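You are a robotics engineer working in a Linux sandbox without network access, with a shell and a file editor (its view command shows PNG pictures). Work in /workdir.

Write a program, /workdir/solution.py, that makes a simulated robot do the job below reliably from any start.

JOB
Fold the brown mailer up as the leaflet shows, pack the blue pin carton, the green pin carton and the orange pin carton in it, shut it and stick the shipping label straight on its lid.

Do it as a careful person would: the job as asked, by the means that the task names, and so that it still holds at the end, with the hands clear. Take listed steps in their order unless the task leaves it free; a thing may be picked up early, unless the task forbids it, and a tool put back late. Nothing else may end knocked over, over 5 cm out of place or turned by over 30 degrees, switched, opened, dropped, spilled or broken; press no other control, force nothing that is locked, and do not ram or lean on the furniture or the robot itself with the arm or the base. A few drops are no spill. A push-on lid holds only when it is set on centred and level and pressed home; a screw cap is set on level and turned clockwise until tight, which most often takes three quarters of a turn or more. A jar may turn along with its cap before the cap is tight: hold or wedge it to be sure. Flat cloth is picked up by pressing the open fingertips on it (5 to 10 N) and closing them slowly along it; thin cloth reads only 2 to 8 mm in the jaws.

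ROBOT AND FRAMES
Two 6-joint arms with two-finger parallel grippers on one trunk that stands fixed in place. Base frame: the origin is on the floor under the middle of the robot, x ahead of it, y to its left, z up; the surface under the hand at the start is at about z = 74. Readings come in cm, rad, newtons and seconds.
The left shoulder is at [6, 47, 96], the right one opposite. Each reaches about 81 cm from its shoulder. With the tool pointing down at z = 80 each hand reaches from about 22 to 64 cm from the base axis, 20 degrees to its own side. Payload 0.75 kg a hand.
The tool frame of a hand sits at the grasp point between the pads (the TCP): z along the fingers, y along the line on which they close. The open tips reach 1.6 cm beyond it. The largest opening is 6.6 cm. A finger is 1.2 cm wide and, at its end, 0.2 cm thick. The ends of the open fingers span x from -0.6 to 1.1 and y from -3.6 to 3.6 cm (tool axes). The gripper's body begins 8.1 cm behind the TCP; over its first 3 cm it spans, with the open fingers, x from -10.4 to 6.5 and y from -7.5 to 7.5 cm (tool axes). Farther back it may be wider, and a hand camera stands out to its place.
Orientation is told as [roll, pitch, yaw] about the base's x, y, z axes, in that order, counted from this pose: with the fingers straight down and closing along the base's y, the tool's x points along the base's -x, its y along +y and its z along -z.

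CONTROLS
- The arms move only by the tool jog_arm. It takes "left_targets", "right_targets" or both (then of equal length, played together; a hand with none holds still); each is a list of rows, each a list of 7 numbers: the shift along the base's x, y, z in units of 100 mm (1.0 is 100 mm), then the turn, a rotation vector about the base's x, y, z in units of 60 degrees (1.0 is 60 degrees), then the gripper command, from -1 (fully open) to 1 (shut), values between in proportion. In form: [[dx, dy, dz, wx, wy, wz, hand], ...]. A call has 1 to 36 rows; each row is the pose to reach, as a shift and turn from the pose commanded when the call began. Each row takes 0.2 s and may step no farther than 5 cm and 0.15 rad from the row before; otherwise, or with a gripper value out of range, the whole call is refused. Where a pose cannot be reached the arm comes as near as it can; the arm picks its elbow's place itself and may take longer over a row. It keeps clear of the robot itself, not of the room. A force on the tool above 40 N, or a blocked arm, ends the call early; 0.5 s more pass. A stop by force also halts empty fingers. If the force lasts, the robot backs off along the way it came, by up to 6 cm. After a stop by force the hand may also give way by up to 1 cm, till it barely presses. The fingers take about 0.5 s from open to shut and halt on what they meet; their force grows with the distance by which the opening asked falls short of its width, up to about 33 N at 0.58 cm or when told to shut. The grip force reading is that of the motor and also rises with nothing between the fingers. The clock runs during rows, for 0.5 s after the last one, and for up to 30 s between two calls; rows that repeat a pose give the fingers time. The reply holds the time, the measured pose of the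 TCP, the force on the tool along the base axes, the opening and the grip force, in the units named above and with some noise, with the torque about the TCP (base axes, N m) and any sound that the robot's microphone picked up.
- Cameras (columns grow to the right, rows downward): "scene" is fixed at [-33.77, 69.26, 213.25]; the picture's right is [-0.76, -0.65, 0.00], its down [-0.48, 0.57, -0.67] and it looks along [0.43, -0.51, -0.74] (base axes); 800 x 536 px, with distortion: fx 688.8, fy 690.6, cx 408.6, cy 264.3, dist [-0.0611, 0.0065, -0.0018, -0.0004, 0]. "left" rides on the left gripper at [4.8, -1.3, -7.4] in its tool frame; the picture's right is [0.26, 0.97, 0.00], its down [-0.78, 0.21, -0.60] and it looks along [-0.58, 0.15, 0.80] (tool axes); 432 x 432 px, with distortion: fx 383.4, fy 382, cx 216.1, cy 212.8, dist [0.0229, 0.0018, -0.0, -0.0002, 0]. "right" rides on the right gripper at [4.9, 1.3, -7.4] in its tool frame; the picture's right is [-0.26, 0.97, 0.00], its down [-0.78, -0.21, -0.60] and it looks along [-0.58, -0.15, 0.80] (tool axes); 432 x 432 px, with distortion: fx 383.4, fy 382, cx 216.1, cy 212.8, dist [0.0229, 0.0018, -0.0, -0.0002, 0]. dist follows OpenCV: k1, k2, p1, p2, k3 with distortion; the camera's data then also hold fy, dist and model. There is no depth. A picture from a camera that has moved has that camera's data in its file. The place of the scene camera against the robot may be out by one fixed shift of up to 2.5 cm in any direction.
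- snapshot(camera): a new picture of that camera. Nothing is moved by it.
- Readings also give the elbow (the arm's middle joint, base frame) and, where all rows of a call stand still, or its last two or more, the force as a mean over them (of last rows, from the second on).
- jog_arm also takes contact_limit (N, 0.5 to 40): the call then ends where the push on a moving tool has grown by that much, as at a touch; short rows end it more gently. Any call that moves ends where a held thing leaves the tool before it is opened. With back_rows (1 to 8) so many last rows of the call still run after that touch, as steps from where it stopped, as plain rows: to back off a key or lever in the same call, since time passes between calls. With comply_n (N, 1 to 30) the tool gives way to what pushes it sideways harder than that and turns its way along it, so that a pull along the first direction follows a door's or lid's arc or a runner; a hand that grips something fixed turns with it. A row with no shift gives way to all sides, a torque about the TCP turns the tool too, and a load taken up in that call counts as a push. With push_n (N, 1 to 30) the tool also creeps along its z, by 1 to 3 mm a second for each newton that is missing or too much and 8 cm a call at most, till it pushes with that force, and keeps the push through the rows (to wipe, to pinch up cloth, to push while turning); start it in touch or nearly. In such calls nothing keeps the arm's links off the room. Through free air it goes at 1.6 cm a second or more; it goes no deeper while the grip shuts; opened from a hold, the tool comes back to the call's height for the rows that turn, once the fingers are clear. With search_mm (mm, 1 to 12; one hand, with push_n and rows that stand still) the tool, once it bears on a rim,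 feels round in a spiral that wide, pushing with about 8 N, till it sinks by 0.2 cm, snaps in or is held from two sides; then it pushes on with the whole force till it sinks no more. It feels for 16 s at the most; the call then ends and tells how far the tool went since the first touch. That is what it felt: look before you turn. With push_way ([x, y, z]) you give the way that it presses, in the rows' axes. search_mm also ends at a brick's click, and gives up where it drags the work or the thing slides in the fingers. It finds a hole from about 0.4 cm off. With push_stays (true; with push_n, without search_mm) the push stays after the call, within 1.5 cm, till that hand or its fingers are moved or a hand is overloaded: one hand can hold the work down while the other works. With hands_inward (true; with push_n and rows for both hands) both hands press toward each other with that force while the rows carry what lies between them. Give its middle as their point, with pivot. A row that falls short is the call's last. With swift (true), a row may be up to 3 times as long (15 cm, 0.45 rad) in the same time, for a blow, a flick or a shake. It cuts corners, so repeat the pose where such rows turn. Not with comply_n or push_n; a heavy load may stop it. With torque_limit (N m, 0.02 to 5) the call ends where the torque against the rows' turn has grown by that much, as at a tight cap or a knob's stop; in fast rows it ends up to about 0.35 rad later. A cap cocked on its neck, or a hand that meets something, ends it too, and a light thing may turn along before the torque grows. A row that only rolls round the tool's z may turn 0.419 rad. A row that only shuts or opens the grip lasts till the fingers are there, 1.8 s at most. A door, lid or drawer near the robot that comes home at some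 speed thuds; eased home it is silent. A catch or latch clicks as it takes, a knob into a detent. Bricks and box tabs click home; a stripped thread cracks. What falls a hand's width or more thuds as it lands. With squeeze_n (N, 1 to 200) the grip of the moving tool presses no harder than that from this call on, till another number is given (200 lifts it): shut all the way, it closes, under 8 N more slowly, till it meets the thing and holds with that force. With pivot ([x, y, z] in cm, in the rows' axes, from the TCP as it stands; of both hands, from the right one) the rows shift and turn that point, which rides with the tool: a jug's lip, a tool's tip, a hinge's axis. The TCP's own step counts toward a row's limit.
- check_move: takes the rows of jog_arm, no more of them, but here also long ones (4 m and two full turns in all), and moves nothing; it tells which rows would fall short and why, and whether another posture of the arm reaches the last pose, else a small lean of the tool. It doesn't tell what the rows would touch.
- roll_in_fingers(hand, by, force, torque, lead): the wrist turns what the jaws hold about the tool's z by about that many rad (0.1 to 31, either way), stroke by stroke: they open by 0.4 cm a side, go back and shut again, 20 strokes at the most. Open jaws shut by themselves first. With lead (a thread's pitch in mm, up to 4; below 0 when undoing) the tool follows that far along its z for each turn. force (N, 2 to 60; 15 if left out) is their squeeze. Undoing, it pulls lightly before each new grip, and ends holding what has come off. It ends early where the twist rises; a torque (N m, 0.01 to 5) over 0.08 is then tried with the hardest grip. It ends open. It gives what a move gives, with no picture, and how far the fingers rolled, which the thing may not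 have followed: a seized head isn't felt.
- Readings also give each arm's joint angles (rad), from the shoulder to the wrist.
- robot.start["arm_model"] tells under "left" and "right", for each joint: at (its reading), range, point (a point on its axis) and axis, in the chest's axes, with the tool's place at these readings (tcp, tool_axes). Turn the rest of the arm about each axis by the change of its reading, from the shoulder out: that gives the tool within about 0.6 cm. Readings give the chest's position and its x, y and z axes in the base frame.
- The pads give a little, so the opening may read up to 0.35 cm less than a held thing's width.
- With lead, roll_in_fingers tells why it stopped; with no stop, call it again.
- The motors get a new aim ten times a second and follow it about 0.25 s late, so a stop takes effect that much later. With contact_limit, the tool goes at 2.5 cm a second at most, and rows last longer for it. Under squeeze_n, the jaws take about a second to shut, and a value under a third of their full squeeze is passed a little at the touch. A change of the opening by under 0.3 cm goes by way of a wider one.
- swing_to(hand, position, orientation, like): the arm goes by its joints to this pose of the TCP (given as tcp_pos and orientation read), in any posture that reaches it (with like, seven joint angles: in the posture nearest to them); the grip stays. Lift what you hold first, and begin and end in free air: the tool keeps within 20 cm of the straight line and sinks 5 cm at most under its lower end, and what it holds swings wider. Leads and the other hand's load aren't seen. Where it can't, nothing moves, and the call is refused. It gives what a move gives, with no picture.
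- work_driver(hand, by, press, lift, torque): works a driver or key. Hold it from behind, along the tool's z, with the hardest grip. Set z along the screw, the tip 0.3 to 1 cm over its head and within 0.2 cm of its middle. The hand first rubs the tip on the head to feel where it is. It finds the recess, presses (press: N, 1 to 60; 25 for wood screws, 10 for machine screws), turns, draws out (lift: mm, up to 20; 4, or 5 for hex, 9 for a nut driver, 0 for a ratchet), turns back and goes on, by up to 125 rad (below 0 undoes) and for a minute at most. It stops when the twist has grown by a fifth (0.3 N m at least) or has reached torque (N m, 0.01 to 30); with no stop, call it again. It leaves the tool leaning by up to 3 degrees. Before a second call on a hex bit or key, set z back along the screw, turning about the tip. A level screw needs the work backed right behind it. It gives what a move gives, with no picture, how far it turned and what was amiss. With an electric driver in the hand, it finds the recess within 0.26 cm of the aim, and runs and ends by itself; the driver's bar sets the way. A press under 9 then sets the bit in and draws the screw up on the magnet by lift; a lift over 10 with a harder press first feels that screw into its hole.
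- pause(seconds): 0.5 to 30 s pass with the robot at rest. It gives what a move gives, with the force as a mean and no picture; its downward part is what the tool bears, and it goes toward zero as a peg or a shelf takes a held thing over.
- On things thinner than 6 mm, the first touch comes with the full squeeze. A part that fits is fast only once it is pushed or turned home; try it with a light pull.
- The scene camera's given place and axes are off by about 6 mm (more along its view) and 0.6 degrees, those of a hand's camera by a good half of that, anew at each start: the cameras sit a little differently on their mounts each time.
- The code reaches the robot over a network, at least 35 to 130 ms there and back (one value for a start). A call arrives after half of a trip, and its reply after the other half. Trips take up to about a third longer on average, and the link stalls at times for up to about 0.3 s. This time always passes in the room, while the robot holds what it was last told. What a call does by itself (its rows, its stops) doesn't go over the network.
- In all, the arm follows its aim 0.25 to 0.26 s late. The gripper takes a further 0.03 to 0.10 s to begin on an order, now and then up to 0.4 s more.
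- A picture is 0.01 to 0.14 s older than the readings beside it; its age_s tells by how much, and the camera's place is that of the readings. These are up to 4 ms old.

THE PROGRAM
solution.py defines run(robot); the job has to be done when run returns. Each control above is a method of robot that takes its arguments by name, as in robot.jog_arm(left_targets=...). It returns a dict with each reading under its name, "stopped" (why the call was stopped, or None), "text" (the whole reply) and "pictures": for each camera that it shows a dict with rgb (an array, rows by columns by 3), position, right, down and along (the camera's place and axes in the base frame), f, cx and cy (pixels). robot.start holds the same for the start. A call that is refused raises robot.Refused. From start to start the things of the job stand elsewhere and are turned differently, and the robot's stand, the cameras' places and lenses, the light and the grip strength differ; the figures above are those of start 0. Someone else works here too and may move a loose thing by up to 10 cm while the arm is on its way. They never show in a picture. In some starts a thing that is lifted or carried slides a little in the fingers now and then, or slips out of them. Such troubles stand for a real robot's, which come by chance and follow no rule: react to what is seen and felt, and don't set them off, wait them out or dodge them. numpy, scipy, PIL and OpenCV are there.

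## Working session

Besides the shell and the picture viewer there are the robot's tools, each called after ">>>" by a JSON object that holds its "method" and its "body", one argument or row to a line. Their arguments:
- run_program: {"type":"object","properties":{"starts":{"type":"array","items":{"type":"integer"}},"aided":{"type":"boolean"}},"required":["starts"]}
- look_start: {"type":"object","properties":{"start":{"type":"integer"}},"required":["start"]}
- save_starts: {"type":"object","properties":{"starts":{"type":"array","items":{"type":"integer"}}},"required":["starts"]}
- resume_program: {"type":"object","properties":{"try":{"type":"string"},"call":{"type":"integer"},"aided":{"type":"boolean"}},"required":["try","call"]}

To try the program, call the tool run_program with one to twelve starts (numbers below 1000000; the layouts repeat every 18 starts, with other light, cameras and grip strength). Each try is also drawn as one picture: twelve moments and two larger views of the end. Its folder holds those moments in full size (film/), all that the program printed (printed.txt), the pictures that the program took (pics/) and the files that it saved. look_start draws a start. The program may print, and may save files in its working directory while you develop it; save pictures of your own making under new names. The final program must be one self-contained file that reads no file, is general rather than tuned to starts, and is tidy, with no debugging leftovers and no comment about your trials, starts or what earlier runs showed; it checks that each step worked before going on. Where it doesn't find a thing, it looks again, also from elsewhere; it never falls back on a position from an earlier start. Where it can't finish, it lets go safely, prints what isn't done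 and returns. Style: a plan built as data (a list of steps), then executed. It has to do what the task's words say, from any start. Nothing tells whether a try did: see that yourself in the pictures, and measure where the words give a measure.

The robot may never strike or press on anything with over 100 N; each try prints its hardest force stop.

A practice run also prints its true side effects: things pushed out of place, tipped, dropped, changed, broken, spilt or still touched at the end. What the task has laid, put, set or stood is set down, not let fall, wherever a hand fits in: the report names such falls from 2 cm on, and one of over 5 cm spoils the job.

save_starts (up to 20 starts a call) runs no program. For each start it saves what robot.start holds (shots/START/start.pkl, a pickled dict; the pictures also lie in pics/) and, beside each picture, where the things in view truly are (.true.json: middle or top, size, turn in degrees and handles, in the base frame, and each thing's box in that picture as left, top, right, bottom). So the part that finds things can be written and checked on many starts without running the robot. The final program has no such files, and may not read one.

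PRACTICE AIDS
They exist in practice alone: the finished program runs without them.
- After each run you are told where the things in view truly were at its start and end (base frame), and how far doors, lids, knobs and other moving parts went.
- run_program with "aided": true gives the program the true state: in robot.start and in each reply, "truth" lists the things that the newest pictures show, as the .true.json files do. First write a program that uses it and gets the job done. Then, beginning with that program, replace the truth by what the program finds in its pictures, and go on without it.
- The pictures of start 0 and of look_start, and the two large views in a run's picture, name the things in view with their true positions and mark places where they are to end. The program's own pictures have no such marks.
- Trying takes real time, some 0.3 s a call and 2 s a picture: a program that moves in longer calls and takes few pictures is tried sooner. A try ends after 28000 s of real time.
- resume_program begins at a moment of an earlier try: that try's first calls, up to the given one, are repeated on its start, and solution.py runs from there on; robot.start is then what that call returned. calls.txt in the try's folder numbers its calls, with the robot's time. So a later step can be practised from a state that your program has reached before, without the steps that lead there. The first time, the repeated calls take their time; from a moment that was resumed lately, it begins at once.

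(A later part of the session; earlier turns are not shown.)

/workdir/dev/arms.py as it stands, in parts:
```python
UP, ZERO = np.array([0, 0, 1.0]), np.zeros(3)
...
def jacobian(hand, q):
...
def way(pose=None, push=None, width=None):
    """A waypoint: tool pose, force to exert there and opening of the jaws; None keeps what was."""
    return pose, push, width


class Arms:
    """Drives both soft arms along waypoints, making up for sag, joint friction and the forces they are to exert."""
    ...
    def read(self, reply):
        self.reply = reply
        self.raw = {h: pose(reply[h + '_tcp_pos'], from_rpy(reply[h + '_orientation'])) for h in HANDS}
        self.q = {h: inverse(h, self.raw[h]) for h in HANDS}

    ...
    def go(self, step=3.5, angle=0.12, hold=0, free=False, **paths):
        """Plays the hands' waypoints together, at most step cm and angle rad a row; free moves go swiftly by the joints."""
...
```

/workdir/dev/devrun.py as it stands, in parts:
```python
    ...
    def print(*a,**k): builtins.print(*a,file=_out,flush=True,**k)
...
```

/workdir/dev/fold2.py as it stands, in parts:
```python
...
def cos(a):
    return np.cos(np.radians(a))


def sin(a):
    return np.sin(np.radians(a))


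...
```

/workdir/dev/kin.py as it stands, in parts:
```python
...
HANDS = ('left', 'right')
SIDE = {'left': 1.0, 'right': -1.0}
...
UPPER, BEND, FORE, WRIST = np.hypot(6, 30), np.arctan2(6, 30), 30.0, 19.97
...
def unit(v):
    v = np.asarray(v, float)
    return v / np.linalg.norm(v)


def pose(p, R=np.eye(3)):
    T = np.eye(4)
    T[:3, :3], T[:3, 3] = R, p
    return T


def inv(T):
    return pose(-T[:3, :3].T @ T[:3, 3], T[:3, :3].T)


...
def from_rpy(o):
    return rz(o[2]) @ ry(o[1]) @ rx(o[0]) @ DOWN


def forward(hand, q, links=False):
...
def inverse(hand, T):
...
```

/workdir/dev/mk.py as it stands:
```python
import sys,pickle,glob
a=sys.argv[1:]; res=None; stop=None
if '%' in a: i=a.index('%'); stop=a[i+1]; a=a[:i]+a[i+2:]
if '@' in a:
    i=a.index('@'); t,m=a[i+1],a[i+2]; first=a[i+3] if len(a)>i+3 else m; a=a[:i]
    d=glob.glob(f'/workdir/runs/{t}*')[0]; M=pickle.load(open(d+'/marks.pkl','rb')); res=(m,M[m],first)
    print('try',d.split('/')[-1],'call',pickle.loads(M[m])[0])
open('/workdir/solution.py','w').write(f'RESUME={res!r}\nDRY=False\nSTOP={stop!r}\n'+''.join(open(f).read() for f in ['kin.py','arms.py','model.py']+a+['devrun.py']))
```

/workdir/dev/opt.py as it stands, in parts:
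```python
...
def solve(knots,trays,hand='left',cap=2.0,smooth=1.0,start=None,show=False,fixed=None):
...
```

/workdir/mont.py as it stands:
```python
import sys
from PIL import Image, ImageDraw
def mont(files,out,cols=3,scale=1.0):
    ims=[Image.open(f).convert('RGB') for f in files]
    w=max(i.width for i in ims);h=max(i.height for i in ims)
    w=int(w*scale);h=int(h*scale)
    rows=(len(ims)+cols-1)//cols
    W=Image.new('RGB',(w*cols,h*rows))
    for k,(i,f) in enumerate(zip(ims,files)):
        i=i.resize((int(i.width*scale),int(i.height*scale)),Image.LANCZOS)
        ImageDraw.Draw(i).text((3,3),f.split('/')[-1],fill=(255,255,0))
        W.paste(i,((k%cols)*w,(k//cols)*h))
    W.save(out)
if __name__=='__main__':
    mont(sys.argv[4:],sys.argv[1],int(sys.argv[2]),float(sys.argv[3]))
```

>>> {"method": "resume_program", "body": {
  "try": "066_start7",
  "call": 252,
  "aided": true
}}

```text
start 7: the program ran to its end; ended at 483 s after 37 calls; force stops 0; side effects: none; picture: runs/067_start7/film.png
truly, at the start (base frame, cm): brown mailer middle [34.5, -1.0, 74.1], turned -88.0 degrees; blue pin carton middle [51.0, 28.6, 74.8], turned -180.0 degrees; brown mailer inside top [34.9, -1.0, 74.3], turned -88.0 degrees; green pin carton middle [52.8, 21.8, 74.8], turned -9.0 degrees; orange pin carton middle [55.2, 35.8, 74.8], turned -17.0 degrees; shipping label middle [43.1, -52.7, 81.5], turned -108.0 degrees; brown mailer right outer wall middle [35.1, -15.5, 74.1], turned to -0.0 degrees (shut 90.0, open 0.0); brown mailer left inner wall middle [33.7, 21.4, 74.1], turned to 0.0 degrees (shut 90.0, open 0.0); brown mailer right front ear middle [25.8, -14.4, 74.1], turned to -0.0 degrees (shut 90.0, open 0.0); brown mailer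 left wall top middle [33.8, 17.5, 74.1], turned to 0.0 degrees (shut 90.0, open 0.0); brown mailer right wall top middle [35.2, -19.5, 74.1], turned to 0.0 degrees (shut 90.0, open 0.0); brown mailer front wall middle [25.2, -1.4, 74.1], turned to -0.0 degrees (shut 90.0, open 0.0); brown mailer right back ear middle [44.2, -13.7, 74.1], turned to 0.0 degrees (shut 90.0, open 0.0); brown mailer left outer wall middle [34.0, 13.5, 74.1], turned to -0.0 degrees (shut 90.0, open 0.0); brown mailer back wall middle [43.8, -0.7, 74.1], turned to -0.0 degrees (shut 90.0, open 0.0); brown mailer left back ear middle [43.2, 12.3, 74.1], turned to 0.0 degrees (shut 90.0, open 0.0)
truly, at the end (base frame, cm): shipping label middle [39.5, 1.8, 81.4], turned -93.0 degrees; brown mailer right wall top middle [38.6, -8.2, 81.5], turned to 80.9 degrees (shut 90.0, open 0.0); brown mailer lid middle [39.5, 2.3, 81.2], turned to 91.4 degrees (shut 90.0, open 0.0); brown mailer right front ear middle [35.0, -7.8, 77.9], turned to 89.9 degrees (shut 90.0, open 0.0); brown mailer right lid wing middle [38.8, -7.4, 78.5], turned to 89.2 degrees (shut 90.0, open 0.0); brown mailer right outer wall middle [38.6, -8.5, 77.8], turned to 89.7 degrees (shut 90.0, open 0.0); brown mailer right inner wall middle [38.6, -7.8, 78.0], turned to 98.4 degrees (shut 90.0, open 0.0); brown mailer left wall top middle [40.3, 12.8, 81.5], turned to 81.7 degrees (shut 90.0, open 0.0); brown mailer back wall middle [45.0, 1.9, 77.8], turned to 91.0 degrees (shut 90.0, open 0.0); brown mailer left lid wing middle [40.5, 12.0, 78.5], turned to 89.2 degrees (shut 90.0, open 0.0); brown mailer left inner wall middle [40.3, 12.4, 78.0], turned to 97.7 degrees (shut 90.0, open 0.0); brown mailer tuck flap middle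 [34.1, 2.8, 77.7], turned to 88.1 degrees (shut 90.0, open 0.0); brown mailer left outer wall middle [40.4, 13.1, 77.8], turned to 89.7 degrees (shut 90.0, open 0.0); brown mailer front wall middle [33.4, 2.8, 77.7], turned to 82.9 degrees (shut 90.0, open 0.0); brown mailer left front ear middle [36.8, 13.1, 77.9], turned to 89.9 degrees (shut 90.0, open 0.0)
truly, parts that move: brown mailer right outer wall turns from 90 (shut) to 0 (open) degrees: -0 at the start, -0 to 89.7 on the way, 89.7 at the end; brown mailer left inner wall turns from 90 (shut) to 0 (open) degrees: 0 at the start, 0 to 97.7 on the way, 97.7 at the end; brown mailer right front ear turns from 90 (shut) to 0 (open) degrees: -0 at the start, -0 to 89.9 on the way, 89.9 at the end; brown mailer left wall top turns from 90 (shut) to 0 (open) degrees: 0 at the start, 0 to 81.7 on the way, 81.7 at the end; brown mailer right wall top turns from 90 (shut) to 0 (open) degrees: 0 at the start, 0 to 81 on the way, 80.9 at the end; brown mailer front wall turns from 90 (shut) to 0 (open) degrees: -0 at the start, -0 to 82.9 on the way, 82.9 at the end; brown mailer right back ear turns from 90 (shut) to 0 (open) degrees: 0 at the start, 0 to 0 on the way, 0 at the end; brown mailer left outer wall turns from 90 (shut) to 0 (open) degrees: -0 at the start, -0 to 89.7 on the way, 89.7 at the end
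```

```bash
cd /workdir; D=$(ls -d runs/* | tail -1); cat $D/out.txt | cut -c1-200; python3 mont.py pics/a.png 4 0.75 $(ls $D/pics/*_left.png | head -5) $(ls $D/pics/*_right.png | tail -6) $(ls $D/pics/*_left.png | tail -1)
```

```text
== lay_label call 252 t 452.1
over [ 1.73  0.85 13.2 ] -91.0 38 [83.7, 90.7] [39.5, 2.3, 74.1] [ 0.1 -0.2  1.6] 0.0
lower 6 [ 1.52  0.94 11.  ] -91.0 39 [81.5, 88.6] [39.5, 2.3, 74.1] [0.3 0.  1.4] 0.0
lower 4.5 [ 0.86  0.48 10.2 ] -92.0 32 [81.3, 87.1] [39.5, 2.3, 74.1] [0.7 0.4 1.6] 0.0
lower 3 [ 0.51 -0.06  9.5 ] -93.0 22 [81.5, 85.6] [39.5, 2.3, 74.1] [0.8 0.7 1.6] 0.0
lower 1.0 [ 0.03 -0.4   8.5 ] -95.0 9 [81.3, 83.6] [39.5, 2.3, 74.1] [0.5 0.5 1.8] 0.0
== free_label call 269 t 465.1
[274] press l: e[-0.03  0.02 -0.01] F[ 2. -1. 14.] w4.01 | [39.5, 2.3, 74.1] y-5 t0 front=83 back=91 lid=91 tuck=88 Lo=90 Lt=82 Li=98 Lfe=90 Lbe~90 Lw=89 Ro~90 Rt=81 Ri=98 Rfe~90 Rbe~90 Rw~87
pressed [ 0.03 -0.3   8.5 ] -93.0 18 [81.3, 83.6] [39.5, 2.3, 74.1] [ 0.3  1.2 -1.1] 0.0
out 1.5 [ 0.03 -0.4   7.9 ] -93.0 8 [81.3, 82.5] [39.5, 2.3, 74.1] [ 2.   3.  -3.6] 1.22
out 4 [-0.06 -0.51  7.7 ] -93.0 6 [81.3, 82.2] [39.5, 2.3, 74.1] [ 1.8  3.3 -1.9] 1.22
away [-0.06 -0.51  7.7 ] -93.0 6 [81.1, 82.2] [39.5, 2.3, 74.1] [ 1.6  2.1 -2. ] 6.59
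left up [ 0.04 -0.5   7.4 ] -93.0 2 [81.1, 81.7] [39.5, 2.3, 74.1] [-0.3  0.7 -1.3] 6.59
== end call 289 t 482.8
```

View /workdir/pics/a.png

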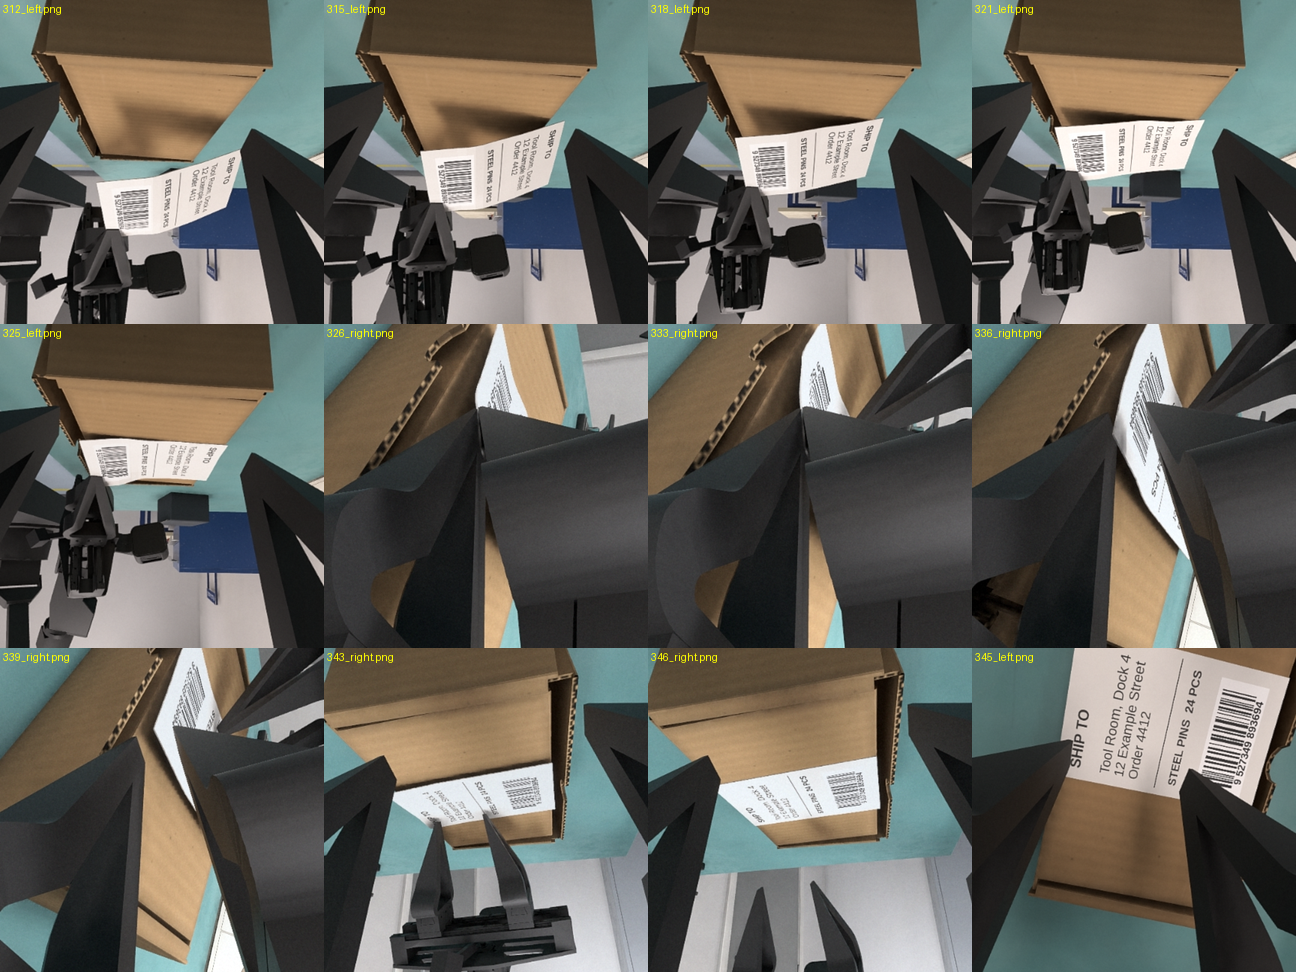

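```bash
cd /workdir; cat dev/outline.py dev/cam0.py; python3 mont.py pics/a.png 4 0.45 $(for s in $(seq 0 17); do ls shots/$s/pics/*scene.png; done); cat start0/pics/000_left.json; python3 -c "
import pickle; s=pickle.load(open('shots/3/start.pkl','rb')); print({k:(v if k!='rgb' else v.shape) for k,v in s['pictures']['left'].items()}); print(s.keys())"
```

```text
from cam0 import *
from scipy.optimize import least_squares
from scipy.ndimage import map_coordinates, gaussian_filter
from PIL import Image
half=[(-12.95,0),(-12.95,10.55),(-12.75,10.55),(-12.75,13.3),(-11.3,15.75),(-6.3,15.75),(-5.8,15.75),(-5.8,18.13),(-5.35,18.13),(-5.35,26.0),(5.35,26.0),(5.35,18.13),(5.8,18.13),(5.8,15.75),(11.3,15.75),(12.75,13.3),(12.75,10.55),(13.2,10.2),(13.8,11.9),(15.4,14.1),(17.9,16.05),(20.9,16.05),(23.1,9.7),(23.8,9.7),(23.8,9.2),(28.4,9.2),(29.8,8.6),(30.4,7.2),(30.4,0)]
poly=np.array(half+[(u,-v) for u,v in half[::-1][1:-1]])
def samples(poly,step=0.4):
    P=[];N=[]
    for a,b in zip(poly,np.roll(poly,-1,0)):
        L=np.linalg.norm(b-a)
        if L<1: continue
        d=(b-a)/L
        for t in np.arange(0.3,L-0.29,step): P.append(a+d*t);N.append([-d[1],d[0]])
    return np.array(P),np.array(N)
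P,N=samples(poly)
for su in(1,-1):
  for sv in(1,-1):
    sl=np.array([(1.8,10.0),(4.15,10.0),(4.15,10.45),(1.8,10.45)])*[su,sv]
    if su*sv<0: sl=sl[::-1]
    p,n=samples(sl,0.2); P=np.r_[P,p]; N=np.r_[N,n]
P=np.c_[P,P[:,0]*0+0.15];N=np.c_[N,N[:,0]*0]
def fit(c,B):
    T0=campose(c); im=gaussian_filter(c['rgb'].astype(float),(0.7,0.7,0)); x=np.zeros(6)
    TT=lambda x: pose(T0[:3,3]+x[:3],turn(x[3:]/57.3)@T0[:3,:3])
    W=apply(B,P);W2=apply(B,P+0.1*N)
    for rad in (25,15,8,4,3,2):
        a=proj(c,TT(x),W); n=proj(c,TT(x),W2)-a; t=proj(c,TT(x),apply(B,P+0.1*np.cross(N,[0,0,1])))-a
        m=np.c_[-t[:,1],t[:,0]]; m/=np.linalg.norm(m,axis=1)[:,None]; n=m*np.sign((m*n).sum(1))[:,None]
        ok=(a>3).all(1)&(a<[im.shape[1]-4,im.shape[0]-4]).all(1)
        s=np.arange(-rad-2,rad+2.01,0.25); Q=a[:,None]+s[None,:,None]*n[:,None]
        C=np.stack([map_coordinates(im[...,k],[Q[...,1],Q[...,0]],order=1,mode='nearest') for k in range(3)],-1)
        br=(C[...,0]-C[...,2])/(C.sum(-1)+30)
        G=(C[:,4:-12,0]-C[:,12:-4,0])*(br[:,:-16]>0.08)*(br[:,16:]<0.08)*(C[:,16:].sum(-1)>170)
        k=G.argmax(1); ok&=G.max(1)>10; tgt=Q[np.arange(len(k)),k+8]
        f=lambda x: np.r_[((proj(c,TT(x),W[ok])-tgt[ok])*n[ok]).sum(1),x[:3]/1.0,x[3:]/3]
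        x=least_squares(f,x,loss='cauchy',f_scale=max(rad/5,0.5)).x
    return TT(x),x,np.median(np.abs(f(x))),ok.sum()
if __name__=='__main__':
    log=pickle.load(open('/workdir/runs/003_start7/log.pkl','rb'))
    S=[r for k,c,r in log if k=='snap'][-17:]
    B=pose([34.5,-1,74.15],rz(np.radians(2.3)))
    acc=[]
    for r in S:
        h=list(r['pictures'])[0]; c=r['pictures'][h]; T,x,e,n=fit(c,B)
        if h!='scene':
            Tm=pose(r[h+'_tcp_pos'],from_rpy(r[h+'_orientation'])); Tt=T@inv(campose(c))@Tm
            print(h,x,round(e,2),n,'tcp',Tt[:3,3]-Tm[:3,3],'rot tool',np.degrees(rotvec(Tm[:3,:3].T@Tt[:3,:3])),np.degrees(inverse(h,Tt)-inverse(h,Tm)))
            im=rectify(c,T,B,s=30); acc+=[im[:,:900].copy(),np.roll(im[:,::-1],1,1)[:,:900].copy()]
        else: print(x,e,n)
    A=np.array(acc); M=np.zeros(A.shape[1:],np.uint8)
    for i in range(0,A.shape[1],40):
        a=A[:,i:i+40].astype(np.float32); a[a.sum(-1)<170]=np.nan; M[i:i+40]=np.nan_to_num(np.nanmedian(a,0))
    Image.fromarray(M).save('../pics/blank.png')
    for u in range(-15,34,1): cv2.line(M,(0,(33-u)*30),(2000,(33-u)*30),(255,0,0) if u%5==0 else (150,150,255),1)
    for v in range(0,29,1): cv2.line(M,((29-v)*30,0),((29-v)*30,2000),(255,0,0) if v%5==0 else (150,150,255),1)
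    Image.fromarray(M).save('../pics/a.png')
    for r in S:
        for t in r['truth']:
            if 'tuck' in t['name']: print(t, apply(inv(B),t['pivot']),apply(inv(B),t['centre']))
from kin import *
import pickle
np.set_printoptions(precision=2,suppress=True,linewidth=200)
def campose(c): 
    return pose(c['position'],Rot.from_matrix(np.c_[c['right'],c['down'],c['along']]).as_matrix())
def proj(c,T,P):
    X=apply(inv(T),P); x=X[...,0]/X[...,2]; y=X[...,1]/X[...,2]
    k1,k2,p1,p2,k3=c['dist']; r=x*x+y*y; d=1+r*(k1+r*(k2+r*k3))
    return np.stack([c['f']*(x*d+2*p1*x*y+p2*(r+2*x*x))+c['cx'],c['fy']*(y*d+p1*(r+2*y*y)+2*p2*x*y)+c['cy']],-1)
def rectify(c,T,B,u0=-15,u1=33,v0=-29,v1=29,s=20,z=0.15):
    U,V=np.meshgrid(u1-np.arange(int((u1-u0)*s))/s,v1-np.arange(int((v1-v0)*s))/s,indexing='ij')
    P=apply(B,np.stack([U,V,U*0+z],-1)); m=proj(c,T,P).astype(np.float32)
    return cv2.remap(c['rgb'],m[...,0],m[...,1],cv2.INTER_CUBIC)
def jac(h,q):
    T=forward(h,q); J=np.zeros((6,6))
    for j in range(6):
        d=np.zeros(6);d[j]=1e-5;U=forward(h,q+d); J[:3,j]=(U[:3,3]-T[:3,3])/1e-3; J[3:,j]=rotvec(U[:3,:3]@T[:3,:3].T)/1e-5
    return J
{"position": [29.49, 7.08, 108.35], "right": [-0.2555, 0.9666, 0.022], "down": [0.7824, 0.1933, 0.5921], "along": [0.568, 0.1685, -0.8055], "f": 383.4, "cx": 216.1, "cy": 212.8, "fy": 382.0, "dist": [0.0229, 0.0018, -0.0, -0.0002, 0], "model": "radial", "age_s": 0.025}{'position': array([ 31.58,  19.32, 109.04]), 'right': array([-0.2531,  0.9673,  0.0177]), 'down': array([0.7854, 0.1947, 0.5876]), 'along': array([ 0.5649,  0.1626, -0.809 ]), 'f': 383.4, 'cx': 216.1, 'cy': 212.8, 'fy': 382.0, 'dist': array([ 0.0229,  0.0018, -0.    , -0.0002,  0.    ]), 'model': 'radial', 'age_s': 0.075, 'rgb': (432, 432, 3)}
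dict_keys(['stopped', 'text', 'clock', 'left_tcp_pos', 'left_orientation', 'left_ft_force', 'left_ft_torque', 'left_grip_width', 'left_grip_force', 'left_joint angles', 'left_elbow', 'right_tcp_pos', 'right_orientation', 'right_ft_force', 'right_ft_torque', 'right_grip_width', 'right_grip_force', 'right_joint angles', 'right_elbow', 'chest position', 'chest axes', 'pictures', 'arm_model'])
```

View /workdir/pics/a.png

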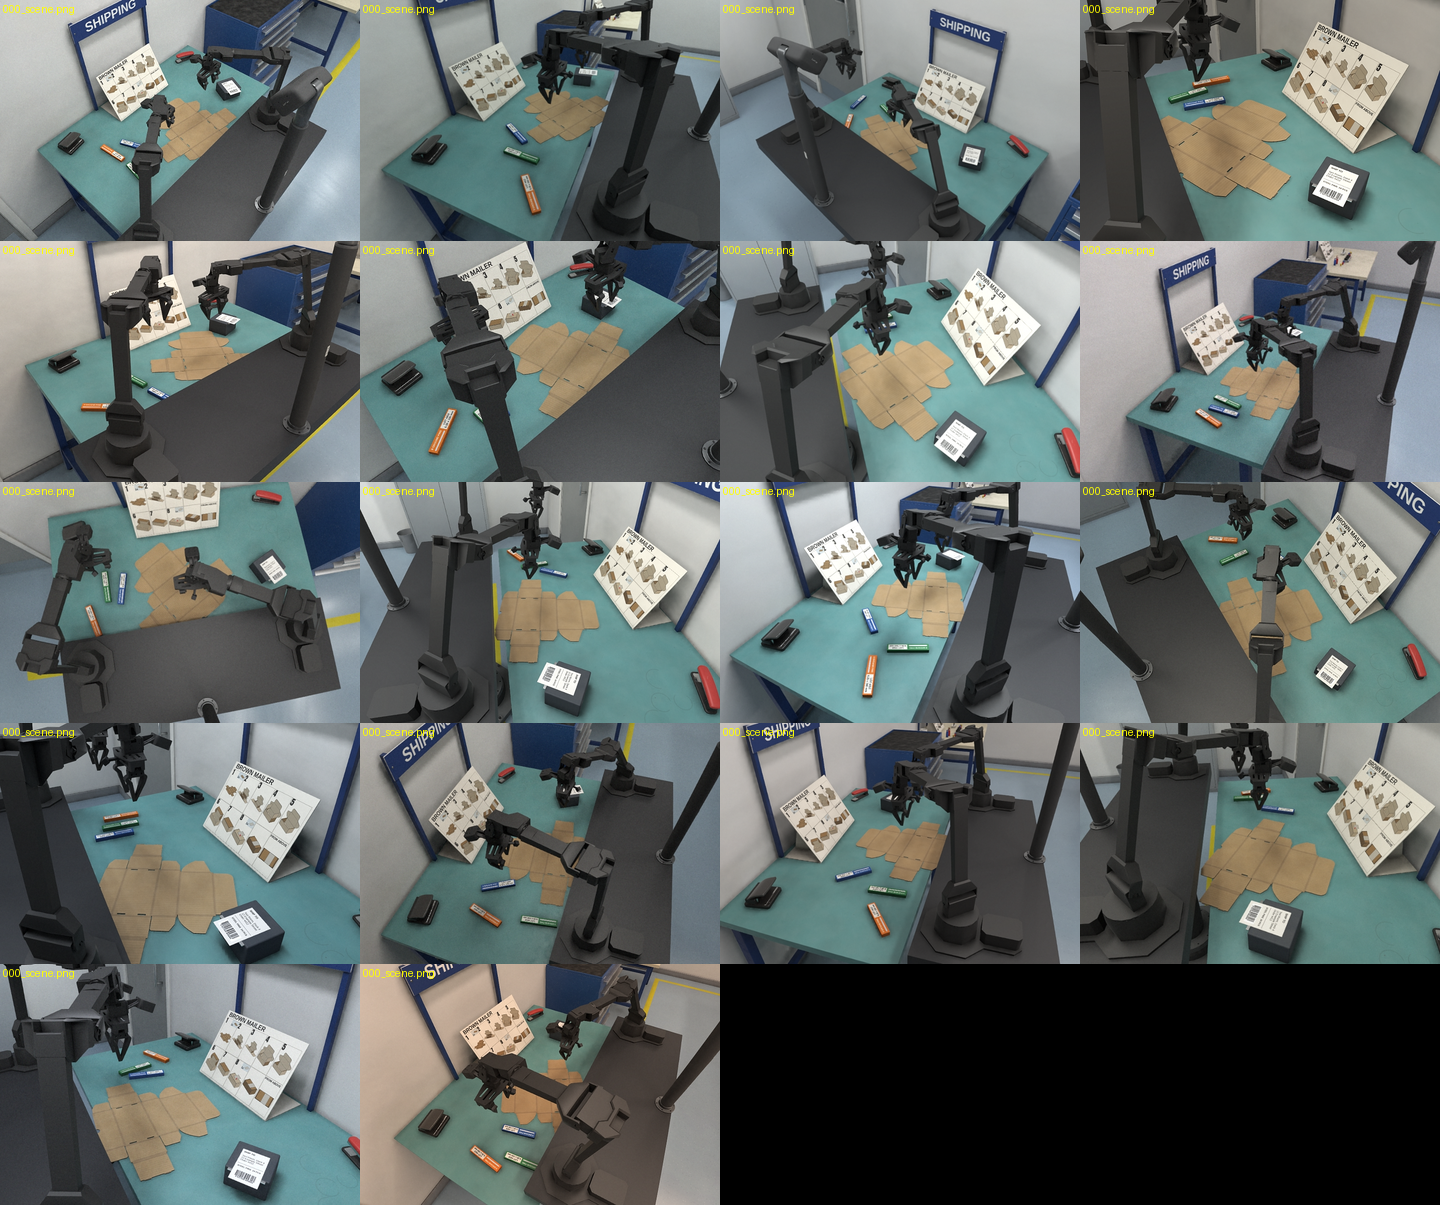

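```bash
cd /workdir/dev; cat > o8.py <<'EOF'
exec(open('/workdir/dev/srch.py').read())
import pickle
st=pickle.load(open('/workdir/shots/3/start.pkl','rb'))
for h in HANDS:
    c=st['pictures'][h]; M=inv(pose(st[h+'_tcp_pos'],from_rpy(st[h+'_orientation'])))@pose(c['position'],np.c_[c['right'],c['down'],c['along']]); print(h,M.round(4)[:3].tolist())
    if h=='left': MT=M
def view(eye,target,roll):
    z=unit(np.array(target,float)-eye); x=unit(np.cross([cos(roll),sin(roll),0],z)); return pose(eye,np.c_[x,np.cross(z,x),z])@inv(MT)
print(view(np.array([30,8,108.]),[54,15,74],14).round(2))
def tw(h,q,p):
    J=jacobian(h,q); T=forward(h,q); return np.r_[J[:3]*100+np.cross(J[3:].T,p-T[:3,3]).T,J[3:]]
B0=np.array([34,0,74.])
def blank(p): return np.array([[1,0,0,0,0,0],[0,1,0,0,0,0],[*np.cross(UP,p-B0),0,0,1]]).T
work=[]
log=pickle.load(open('/workdir/runs/063_start7/log.pkl','rb'))+pickle.load(open('/workdir/runs/064_start7/log.pkl','rb'))+pickle.load(open('/workdir/runs/062_start7/log.pkl','rb'))
for n,k,r in log:
    if n=='jog_arm':
        for h in HANDS:
            T=mirror_(h,pose(r[h+'_tcp_pos'],from_rpy(r[h+'_orientation']))) if False else np.diag([1,SIDE[h],1,1])@pose(r[h+'_tcp_pos'],from_rpy(r[h+'_orientation']))@np.diag([1,SIDE[h],1,1])
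            q=inverse('left',T)
            if q is not None and abs(T[1,3])<22: work.append(np.c_[tw('left',q,T[:3,3]),np.zeros((6,6)),-blank(T[:3,3])]*np.array([1,1,1,10,10,10])[:,None])
W=sum(w.T@w for w in work)/len(work)
rng=np.random.default_rng(1); C=[]
while len(C)<900:
    eye=np.array([rng.uniform(15,55),rng.uniform(5,40),rng.uniform(94,114)]).round(); tg=np.array([rng.uniform(30,42),rng.uniform(-3,6),74]).round(); roll=round(rng.uniform(-180,180))
    d=eye-tg
    if not 28<np.linalg.norm(d)<46 or d[2]/np.linalg.norm(d)<0.6: continue
    T=view(eye,tg,roll); q=inverse('left',T)
    if q is None or q[4]<0.45 or q[4]>2.0 or abs(q[5])>2.6 or abs(q[3])>2.2 or not 22<np.linalg.norm(T[:3,3]-T[:3,2]*WRIST-[6,47,96])<57: continue
    P=handpts(T,6.6)
    if P[:,2].min()<88 or P[:,1].min()<3.5 or P[:,0].max()>56 or P[:,0].min()<14: continue
    Cm=T@MT; Jq=tw('left',q,tg); R=Cm[:3,:3]
    Jm=np.r_[np.c_[R,np.cross(R.T,tg-Cm[:3,3]).T],np.c_[np.zeros((3,3)),R]]
    H=np.c_[Jq,Jm,-blank(tg)]; N=np.diag([0.05,0.05,0.12,0.006,0.006,0.003])**2+Jq@Jq.T*np.radians(0.2)**2
    C.append((eye,tg,roll,H.T@np.linalg.inv(N)@H,q))
L0=np.diag(1/np.r_[[np.radians(2)]*6,[0.2]*3,[np.radians(0.25)]*3,10,10,1]**2)
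cost=lambda S:np.trace(np.linalg.solve(L0+sum(C[i][3] for i in S),W))**0.5
S=[]
for n in range(7):
    S.append(min(range(len(C)),key=lambda i:cost(S+[i])))
    for k in range(len(S)): S[k]=min(range(len(C)),key=lambda i:cost(S[:k]+S[k+1:]+[i]))
    print(n+1,round(cost(S),3))
    if n in(4,5):
        for i in sorted(S,key=lambda i:C[i][4][5]): print((*map(int,C[i][0]),),(*map(int,C[i][1][:2]),),C[i][2],C[i][4].round(1))
EOF
python3 o8.py
```

```text
left [[0.2553, -0.7755, -0.5774, 4.8553], [0.9669, 0.2058, 0.1509, -1.3018], [0.0019, -0.5969, 0.8024, -7.365]]
right [[-0.2572, -0.7748, -0.5776, 4.849], [0.9663, -0.2059, -0.1542, 1.2582], [0.0005, -0.5977, 0.8016, -7.4004]]
[[-1.0000e+00  1.0000e-02 -1.0000e-02  3.4770e+01]
 [ 1.0000e-02  1.0000e+00  3.0000e-02  9.4500e+00]
 [ 1.0000e-02  3.0000e-02 -1.0000e+00  1.0061e+02]
 [ 0.0000e+00  0.0000e+00  0.0000e+00  1.0000e+00]]
1 0.684
2 0.368
3 0.291
4 0.249
5 0.221
(42, 18, 98) (33, 6) -123 [ 0.8  0.5  1.4 -0.1  1.3 -1.6]
(32, 15, 101) (42, 6) -150 [ 1.2  0.3  1.9 -1.1  1.  -0.9]
(36, 34, 104) (35, 3) 95 [-0.   0.2  2.3  1.5  1.4  0.5]
(18, 15, 99) (42, 6) -13 [ 1.1  0.1  2.  -0.   0.9  0.7]
(49, 9, 98) (32, 4) 114 [0.5 0.6 1.3 0.9 1.1 2.1]
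6 0.204
(48, 14, 106) (33, 5) -152 [ 0.8  0.5  1.  -0.1  1.5 -2.1]
(32, 15, 101) (42, 6) -150 [ 1.2  0.3  1.9 -1.1  1.  -0.9]
(38, 20, 99) (33, 1) -25 [ 0.6  0.7  1.3  0.6  1.8 -0.4]
(18, 15, 99) (42, 6) -13 [ 1.1  0.1  2.  -0.   0.9  0.7]
(38, 35, 103) (37, 2) 132 [ 0.1 -0.1  2.5  1.9  1.   1.1]
(49, 9, 98) (32, 4) 114 [0.5 0.6 1.3 0.9 1.1 2.1]
7 0.189
```

```bash
cd /workdir/dev; cat > c1.py <<'EOF'


MOUNT = pose([4.85, -1.28, -7.38], Rot.from_matrix([[0.256, -0.775, -0.577], [0.967, 0.206, 0.152], [0.001, -0.597, 0.802]]).as_matrix())
USE_OFF = False
NOSAVE = ('arms',)


def cos(a):
    return np.cos(np.radians(a))


def sin(a):
    return np.sin(np.radians(a))


def mirror(hand, T):
    M = np.diag([1, SIDE[hand], 1, 1])
    return M @ T @ M


def view(eye, target, roll):
    z = unit(np.array(target, float) - eye)
    x = unit(np.cross([cos(roll), sin(roll), 0], z))
    return pose(eye, np.c_[x, np.cross(z, x), z]) @ inv(MOUNT)


VIEWS = (((27, 44, 114), (41, 44), 10), ((26, 26, 114), (42, 27), 10), ((18, 15, 99), (42, 6), -13), ((32, 15, 101), (42, 6), -150), ((48, 14, 106), (33, 5), -152),
         ((38, 20, 99), (33, 1), -25), ((38, 35, 103), (37, 2), 132), ((49, 9, 98), (32, 4), 114))


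class Job:
    def __init__(self, robot):
        self.arms = Arms(robot)


def survey(job):
    for eye, target, roll in VIEWS:
        job.arms.go(free=True, hold=1, **{h: way(mirror(h, view(eye, (*target, 74), roll)), ZERO, 6.6) for h in HANDS})
        for h in HANDS:
            job.arms.robot.snapshot(camera=h)
    job.arms.robot.snapshot(camera='scene')


PLAN = [(survey,)]
EOF
python3 mk.py c1.py
```

```text
(no output)
```

>>> {"method": "run_program", "body": {
  "starts": [3,7,13,17],
  "aided": true
}}

```text
start 3: the program ran to its end; ended at 21 s after 25 calls; force stops 0; side effects: none; picture: runs/068_start3/film.png
truly, at the start (base frame, cm): brown mailer middle [29.8, -5.0, 74.1], turned -62.0 degrees; blue pin carton middle [35.8, 21.3, 74.8], turned -7.0 degrees; brown mailer inside top [30.1, -4.8, 74.3], turned -62.0 degrees; green pin carton middle [31.9, 30.0, 74.8], turned 7.0 degrees; orange pin carton middle [43.4, 36.1, 74.8], turned 177.0 degrees; shipping label middle [51.3, -38.6, 81.5], turned -57.0 degrees; brown mailer left lid wing middle [40.0, 14.7, 74.1], turned to -0.0 degrees (shut 90.0, open 0.0); brown mailer front wall middle [21.6, -9.4, 74.1], turned to -0.0 degrees (shut 90.0, open 0.0); brown mailer left back ear middle [31.6, 10.8, 74.1], turned to 0.0 degrees (shut 90.0, open 0.0); brown mailer back wall middle [38.0, -0.5, 74.1], turned to -0.0 degrees (shut 90.0, open 0.0); brown mailer right outer wall middle [36.7, -17.7, 74.1], turned to 0.0 degrees (shut 90.0, open 0.0); brown mailer left outer wall middle [22.9, 7.8, 74.1], turned to -0.0 degrees (shut 90.0, open 0.0); brown mailer right front ear middle [27.9, -20.8, 74.1], turned to -0.0 degrees (shut 90.0, open 0.0); brown mailer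 left front ear middle [15.5, 2.1, 74.1], turned to -0.0 degrees (shut 90.0, open 0.0); brown mailer left wall top middle [21.0, 11.3, 74.1], turned to 0.0 degrees (shut 90.0, open 0.0); brown mailer left inner wall middle [19.1, 14.7, 74.1], turned to 0.0 degrees (shut 90.0, open 0.0)
truly, at the end (base frame, cm): brown mailer middle [29.8, -5.0, 74.1], turned -62.0 degrees; blue pin carton middle [35.8, 21.3, 74.8], turned -7.0 degrees; brown mailer inside top [30.1, -4.8, 74.3], turned -62.0 degrees; shipping label middle [51.3, -38.6, 81.5], turned -57.0 degrees; brown mailer lid middle [46.0, 3.8, 74.2], turned to -0.0 degrees (shut 90.0, open 0.0); brown mailer back wall middle [38.0, -0.5, 74.1], turned to -0.0 degrees (shut 90.0, open 0.0); brown mailer left lid wing middle [40.0, 14.7, 74.1], turned to -0.0 degrees (shut 90.0, open 0.0); brown mailer right back ear middle [44.0, -12.1, 74.1], turned to 0.0 degrees (shut 90.0, open 0.0); brown mailer tuck flap middle [53.7, 8.0, 74.2], turned to -0.0 degrees (shut 90.0, open 0.0); brown mailer right lid wing middle [51.9, -7.1, 74.2], turned to 0.0 degrees (shut 90.0, open 0.0); brown mailer left back ear middle [31.6, 10.8, 74.1], turned to 0.0 degrees (shut 90.0, open 0.0); brown mailer right outer wall middle [36.7, -17.7, 74.1], turned to 0.0 degrees (shut 90.0, open 0.0); brown mailer right wall top middle [38.6, -21.2, 74.1], turned to 0.0 degrees (shut 90.0, open 0.0); brown mailer left outer wall middle [22.9, 7.8, 74.1], turned to -0.0 degrees (shut 90.0, open 0.0); brown mailer right inner wall middle [40.5, -24.7, 74.1], turned to 0.0 degrees (shut 90.0, open 0.0); brown mailer left wall top middle [21.0, 11.3, 74.1], turned to 0.0 degrees (shut 90.0, open 0.0)
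truly, parts that move: brown mailer left lid wing turns from 90 (shut) to 0 (open) degrees: -0 at the start, -0 to -0 on the way, -0 at the end; brown mailer front wall turns from 90 (shut) to 0 (open) degrees: -0 at the start, -0 to -0 on the way, -0 at the end; brown mailer left back ear turns from 90 (shut) to 0 (open) degrees: 0 at the start, 0 to 0 on the way, 0 at the end; brown mailer back wall turns from 90 (shut) to 0 (open) degrees: -0 at the start, -0 to -0 on the way, -0 at the end; brown mailer right outer wall turns from 90 (shut) to 0 (open) degrees: 0 at the start, 0 to 0 on the way, 0 at the end; brown mailer left outer wall turns from 90 (shut) to 0 (open) degrees: -0 at the start, -0 to -0 on the way, -0 at the end; brown mailer right front ear turns from 90 (shut) to 0 (open) degrees: -0 at the start, -0 to -0 on the way, -0 at the end; brown mailer left front ear turns from 90 (shut) to 0 (open) degrees: -0 at the start, -0 to -0 on the way, -0 at the end

start 7: the program ran to its end; ended at 21 s after 25 calls; force stops 0; side effects: none; picture: runs/068_start7/film.png
truly, at the start (base frame, cm): brown mailer middle [34.5, -1.0, 74.1], turned -88.0 degrees; blue pin carton middle [51.0, 28.6, 74.8], turned -180.0 degrees; brown mailer inside top [34.9, -1.0, 74.3], turned -88.0 degrees; green pin carton middle [52.8, 21.8, 74.8], turned -9.0 degrees; orange pin carton middle [55.2, 35.8, 74.8], turned -17.0 degrees; shipping label middle [43.1, -52.7, 81.5], turned -108.0 degrees; brown mailer right outer wall middle [35.1, -15.5, 74.1], turned to -0.0 degrees (shut 90.0, open 0.0); brown mailer left inner wall middle [33.7, 21.4, 74.1], turned to 0.0 degrees (shut 90.0, open 0.0); brown mailer right front ear middle [25.8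, -14.4, 74.1], turned to -0.0 degrees (shut 90.0, open 0.0); brown mailer left wall top middle [33.8, 17.5, 74.1], turned to 0.0 degrees (shut 90.0, open 0.0); brown mailer right wall top middle [35.2, -19.5, 74.1], turned to 0.0 degrees (shut 90.0, open 0.0); brown mailer front wall middle [25.2, -1.4, 74.1], turned to -0.0 degrees (shut 90.0, open 0.0); brown mailer right back ear middle [44.2, -13.7, 74.1], turned to 0.0 degrees (shut 90.0, open 0.0); brown mailer left outer wall middle [34.0, 13.5, 74.1], turned to -0.0 degrees (shut 90.0, open 0.0); brown mailer back wall middle [43.8, -0.7, 74.1], turned to -0.0 degrees (shut 90.0, open 0.0); brown mailer left back ear middle [43.2, 12.3, 74.1], turned to 0.0 degrees (shut 90.0, open 0.0)
truly, at the end (base frame, cm): brown mailer middle [34.5, -1.0, 74.1], turned -88.0 degrees; blue pin carton middle [51.0, 28.6, 74.8], turned -180.0 degrees; brown mailer inside top [34.9, -1.0, 74.3], turned -88.0 degrees; green pin carton middle [52.8, 21.8, 74.8], turned -9.0 degrees; orange pin carton middle [55.2, 35.8, 74.8], turned -17.0 degrees; shipping label middle [43.1, -52.7, 81.5], turned -108.0 degrees; brown mailer left back ear middle [43.2, 12.3, 74.1], turned to 0.0 degrees (shut 90.0, open 0.0); brown mailer back wall middle [43.8, -0.7, 74.1], turned to -0.0 degrees (shut 90.0, open 0.0); brown mailer right back ear middle [44.2, -13.7, 74.1], turned to 0.0 degrees (shut 90.0, open 0.0); brown mailer left lid wing middle [52.4, 12.1, 74.1], turned to 0.0 degrees (shut 90.0, open 0.0); brown mailer left outer wall middle [34.0, 13.5, 74.1], turned to -0.0 degrees (shut 90.0, open 0.0); brown mailer lid middle [53.0, -0.3, 74.1], turned to -0.0 degrees (shut 90.0, open 0.0); brown mailer right lid wing middle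 [53.4, -12.7, 74.1], turned to 0.0 degrees (shut 90.0, open 0.0); brown mailer right outer wall middle [35.1, -15.5, 74.1], turned to -0.0 degrees (shut 90.0, open 0.0); brown mailer left wall top middle [33.8, 17.5, 74.1], turned to 0.0 degrees (shut 90.0, open 0.0); brown mailer right wall top middle [35.2, -19.5, 74.1], turned to 0.0 degrees (shut 90.0, open 0.0)
truly, parts that move: brown mailer right outer wall turns from 90 (shut) to 0 (open) degrees: -0 at the start, -0 to -0 on the way, -0 at the end; brown mailer left inner wall turns from 90 (shut) to 0 (open) degrees: 0 at the start, 0 to 0 on the way, 0 at the end; brown mailer right front ear turns from 90 (shut) to 0 (open) degrees: -0 at the start, -0 to -0 on the way, -0 at the end; brown mailer left wall top turns from 90 (shut) to 0 (open) degrees: 0 at the start, 0 to 0 on the way, 0 at the end; brown mailer right wall top turns from 90 (shut) to 0 (open) degrees: 0 at the start, 0 to 0 on the way, 0 at the end; brown mailer front wall turns from 90 (shut) to 0 (open) degrees: -0 at the start, -0 to -0 on the way, -0 at the end; brown mailer right back ear turns from 90 (shut) to 0 (open) degrees: 0 at the start, 0 to 0 on the way, 0 at the end; brown mailer left outer wall turns from 90 (shut) to 0 (open) degrees: -0 at the start, -0 to -0 on the way, -0 at the end

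start 13: the program ran to its end; ended at 21 s after 25 calls; force stops 0; side effects: none; picture: runs/068_start13/film.png
truly, at the start (base frame, cm): brown mailer middle [28.0, 8.6, 74.1], turned -82.0 degrees; blue pin carton middle [50.4, 32.8, 74.8], turned -150.0 degrees; brown mailer inside top [28.4, 8.7, 74.3], turned -82.0 degrees; green pin carton middle [27.0, 43.8, 74.8], turned 9.0 degrees; orange pin carton middle [49.8, 48.2, 74.8], turned -15.0 degrees; shipping label middle [32.5, -36.3, 81.5], turned -60.0 degrees; brown mailer right outer wall middle [30.1, -5.7, 74.1], turned to -0.0 degrees (shut 90.0, open 0.0); brown mailer right wall top middle [30.7, -9.7, 74.1], turned to 0.0 degrees (shut 90.0, open 0.0); brown mailer right front ear middle [20.8, -5.6, 74.1], turned to -0.0 degrees (shut 90.0, open 0.0); brown mailer right back ear middle [39.0, -3.0, 74.1], turned to 0.0 degrees (shut 90.0, open 0.0); brown mailer front wall middle [18.9, 7.3, 74.1], turned to -0.0 degrees (shut 90.0, open 0.0); brown mailer right inner wall middle [31.2, -13.6, 74.1], turned to 0.0 degrees (shut 90.0, open 0.0); brown mailer back wall middle [37.3, 9.9, 74.1], turned to -0.0 degrees (shut 90.0, open 0.0); brown mailer left lid wing middle [44.5, 23.5, 74.1], turned to 0.0 degrees (shut 90.0, open 0.0); brown mailer right lid wing middle [48.0, -1.1, 74.1], turned to 0.0 degrees (shut 90.0, open 0.0); brown mailer left back ear middle [35.3, 22.8, 74.1], turned to 0.0 degrees (shut 90.0, open 0.0)
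truly, at the end (base frame, cm): brown mailer middle [28.0, 8.6, 74.1], turned -82.0 degrees; blue pin carton middle [50.4, 32.8, 74.8], turned -150.0 degrees; brown mailer inside top [28.4, 8.7, 74.3], turned -82.0 degrees; green pin carton middle [27.0, 43.8, 74.8], turned 9.0 degrees; orange pin carton middle [49.8, 48.2, 74.8], turned -15.0 degrees; shipping label middle [32.5, -36.3, 81.5], turned -60.0 degrees; brown mailer lid middle [46.3, 11.2, 74.1], turned to -0.0 degrees (shut 90.0, open 0.0); brown mailer right back ear middle [39.0, -3.0, 74.1], turned to 0.0 degrees (shut 90.0, open 0.0); brown mailer right lid wing middle [48.0, -1.1, 74.1], turned to 0.0 degrees (shut 90.0, open 0.0); brown mailer back wall middle [37.3, 9.9, 74.1], turned to -0.0 degrees (shut 90.0, open 0.0); brown mailer tuck flap middle [55.0, 12.5, 74.1], turned to -0.0 degrees (shut 90.0, open 0.0); brown mailer right wall top middle [30.7, -9.7, 74.1], turned to 0.0 degrees (shut 90.0, open 0.0); brown mailer right outer wall middle [30.1, -5.7, 74.1], turned to -0.0 degrees (shut 90.0, open 0.0); brown mailer right inner wall middle [31.2, -13.6, 74.1], turned to 0.0 degrees (shut 90.0, open 0.0); brown mailer left lid wing middle [44.5, 23.5, 74.1], turned to 0.0 degrees (shut 90.0, open 0.0); brown mailer left back ear middle [35.3, 22.8, 74.1], turned to 0.0 degrees (shut 90.0, open 0.0)
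truly, parts that move: brown mailer right outer wall turns from 90 (shut) to 0 (open) degrees: -0 at the start, -0 to -0 on the way, -0 at the end; brown mailer right wall top turns from 90 (shut) to 0 (open) degrees: 0 at the start, 0 to 0 on the way, 0 at the end; brown mailer right front ear turns from 90 (shut) to 0 (open) degrees: -0 at the start, -0 to -0 on the way, -0 at the end; brown mailer right back ear turns from 90 (shut) to 0 (open) degrees: 0 at the start, 0 to 0 on the way, 0 at the end; brown mailer front wall turns from 90 (shut) to 0 (open) degrees: -0 at the start, -0 to -0 on the way, -0 at the end; brown mailer right inner wall turns from 90 (shut) to 0 (open) degrees: 0 at the start, 0 to 0 on the way, 0 at the end; brown mailer back wall turns from 90 (shut) to 0 (open) degrees: -0 at the start, -0 to -0 on the way, -0 at the end; brown mailer left lid wing turns from 90 (shut) to 0 (open) degrees: 0 at the start, 0 to 0 on the way, 0 at the end

start 17: the program ran to its end; ended at 20 s after 25 calls; force stops 0; side effects: none; picture: runs/068_start17/film.png
truly, at the start (base frame, cm): brown mailer middle [26.1, 10.9, 74.1], turned -58.0 degrees; blue pin carton middle [34.1, 39.1, 74.8], turned 13.0 degrees; green pin carton middle [25.6, 50.0, 74.8], turned 7.0 degrees; orange pin carton middle [39.7, 56.3, 74.8], turned -6.0 degrees; shipping label middle [44.6, -33.7, 81.5], turned -91.0 degrees; brown mailer right outer wall middle [33.7, -1.5, 74.1], turned to -0.0 degrees (shut 90.0, open 0.0); brown mailer right front ear middle [25.1, -5.0, 74.1], turned to -0.0 degrees (shut 90.0, open 0.0); brown mailer right wall top middle [35.8, -4.9, 74.1], turned to 0.0 degrees (shut 90.0, open 0.0); brown mailer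 front wall middle [18.2, 6.0, 74.1], turned to -0.0 degrees (shut 90.0, open 0.0); brown mailer right back ear middle [40.7, 4.6, 74.1], turned to 0.0 degrees (shut 90.0, open 0.0); brown mailer right inner wall middle [37.9, -8.2, 74.1], turned to 0.0 degrees (shut 90.0, open 0.0); brown mailer back wall middle [34.1, 15.8, 74.1], turned to -0.0 degrees (shut 90.0, open 0.0); brown mailer right lid wing middle [48.3, 9.9, 74.1], turned to 0.0 degrees (shut 90.0, open 0.0); brown mailer left lid wing middle [35.3, 31.1, 74.1], turned to 0.0 degrees (shut 90.0, open 0.0); brown mailer lid middle [41.8, 20.5, 74.1], turned to -0.0 degrees (shut 90.0, open 0.0); brown mailer left outer wall middle [18.5, 23.2, 74.1], turned to -0.0 degrees (shut 90.0, open 0.0)
truly, at the end (base frame, cm): brown mailer middle [26.1, 10.9, 74.1], turned -58.0 degrees; blue pin carton middle [34.1, 39.1, 74.8], turned 13.0 degrees; brown mailer inside top [26.5, 11.1, 74.3], turned -58.0 degrees; green pin carton middle [25.6, 50.0, 74.8], turned 7.0 degrees; orange pin carton middle [39.7, 56.3, 74.8], turned -6.0 degrees; shipping label middle [44.6, -33.7, 81.5], turned -91.0 degrees; brown mailer right inner wall middle [37.9, -8.2, 74.1], turned to 0.0 degrees (shut 90.0, open 0.0); brown mailer right back ear middle [40.7, 4.6, 74.1], turned to 0.0 degrees (shut 90.0, open 0.0); brown mailer right lid wing middle [48.3, 9.9, 74.1], turned to 0.0 degrees (shut 90.0, open 0.0); brown mailer right wall top middle [35.8, -4.9, 74.1], turned to 0.0 degrees (shut 90.0, open 0.0); brown mailer right outer wall middle [33.7, -1.5, 74.1], turned to -0.0 degrees (shut 90.0, open 0.0); brown mailer back wall middle [34.1, 15.8, 74.1], turned to -0.0 degrees (shut 90.0, open 0.0); brown mailer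 lid middle [41.8, 20.5, 74.1], turned to -0.0 degrees (shut 90.0, open 0.0); brown mailer right front ear middle [25.1, -5.0, 74.1], turned to -0.0 degrees (shut 90.0, open 0.0); brown mailer tuck flap middle [49.3, 25.1, 74.1], turned to -0.0 degrees (shut 90.0, open 0.0); leaflet middle [72.3, -2.5, 87.3], turned -93.0 degrees
truly, parts that move: brown mailer right outer wall turns from 90 (shut) to 0 (open) degrees: -0 at the start, -0 to -0 on the way, -0 at the end; brown mailer right front ear turns from 90 (shut) to 0 (open) degrees: -0 at the start, -0 to -0 on the way, -0 at the end; brown mailer right wall top turns from 90 (shut) to 0 (open) degrees: 0 at the start, 0 to 0 on the way, 0 at the end; brown mailer front wall turns from 90 (shut) to 0 (open) degrees: -0 at the start, -0 to -0 on the way, -0 at the end; brown mailer right back ear turns from 90 (shut) to 0 (open) degrees: 0 at the start, 0 to 0 on the way, 0 at the end; brown mailer right inner wall turns from 90 (shut) to 0 (open) degrees: 0 at the start, 0 to 0 on the way, 0 at the end; brown mailer back wall turns from 90 (shut) to 0 (open) degrees: -0 at the start, -0 to -0 on the way, -0 at the end; brown mailer right lid wing turns from 90 (shut) to 0 (open) degrees: 0 at the start, 0 to 0 on the way, 0 at the end
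```

```bash
cd /workdir; for D in $(ls -d runs/* | tail -4); do cat $D/out.txt | cut -c1-200; ls -l --time-style=full-iso $D/pics | sed -n '2p;$p'; done; D=$(ls -d runs/* | tail -1); python3 mont.py pics/a.png 6 0.55 $D/pics/*_left.png $D/pics/*_right.png
```

```text
== survey call 0 t 0.0
== end call 25 t 21.0
-rw-r--r-- 1 agent agent    269 1970-01-01 00:00:00.000000000 +0000 000_left.json
-rw-r--r-- 1 agent agent 649121 1970-01-01 00:00:00.000000000 +0000 028_scene.png
== survey call 0 t 0.0
== end call 25 t 20.1
-rw-r--r-- 1 agent agent    271 1970-01-01 00:00:00.000000000 +0000 000_left.json
-rw-r--r-- 1 agent agent 588600 1970-01-01 00:00:00.000000000 +0000 028_scene.png
== survey call 0 t 0.0
== end call 25 t 20.8
-rw-r--r-- 1 agent agent    271 1970-01-01 00:00:00.000000000 +0000 000_left.json
-rw-r--r-- 1 agent agent 525613 1970-01-01 00:00:00.000000000 +0000 028_scene.png
== survey call 0 t 0.0
== end call 25 t 20.2
-rw-r--r-- 1 agent agent    272 1970-01-01 00:00:00.000000000 +0000 000_left.json
-rw-r--r-- 1 agent agent 691489 1970-01-01 00:00:00.000000000 +0000 028_scene.png
```

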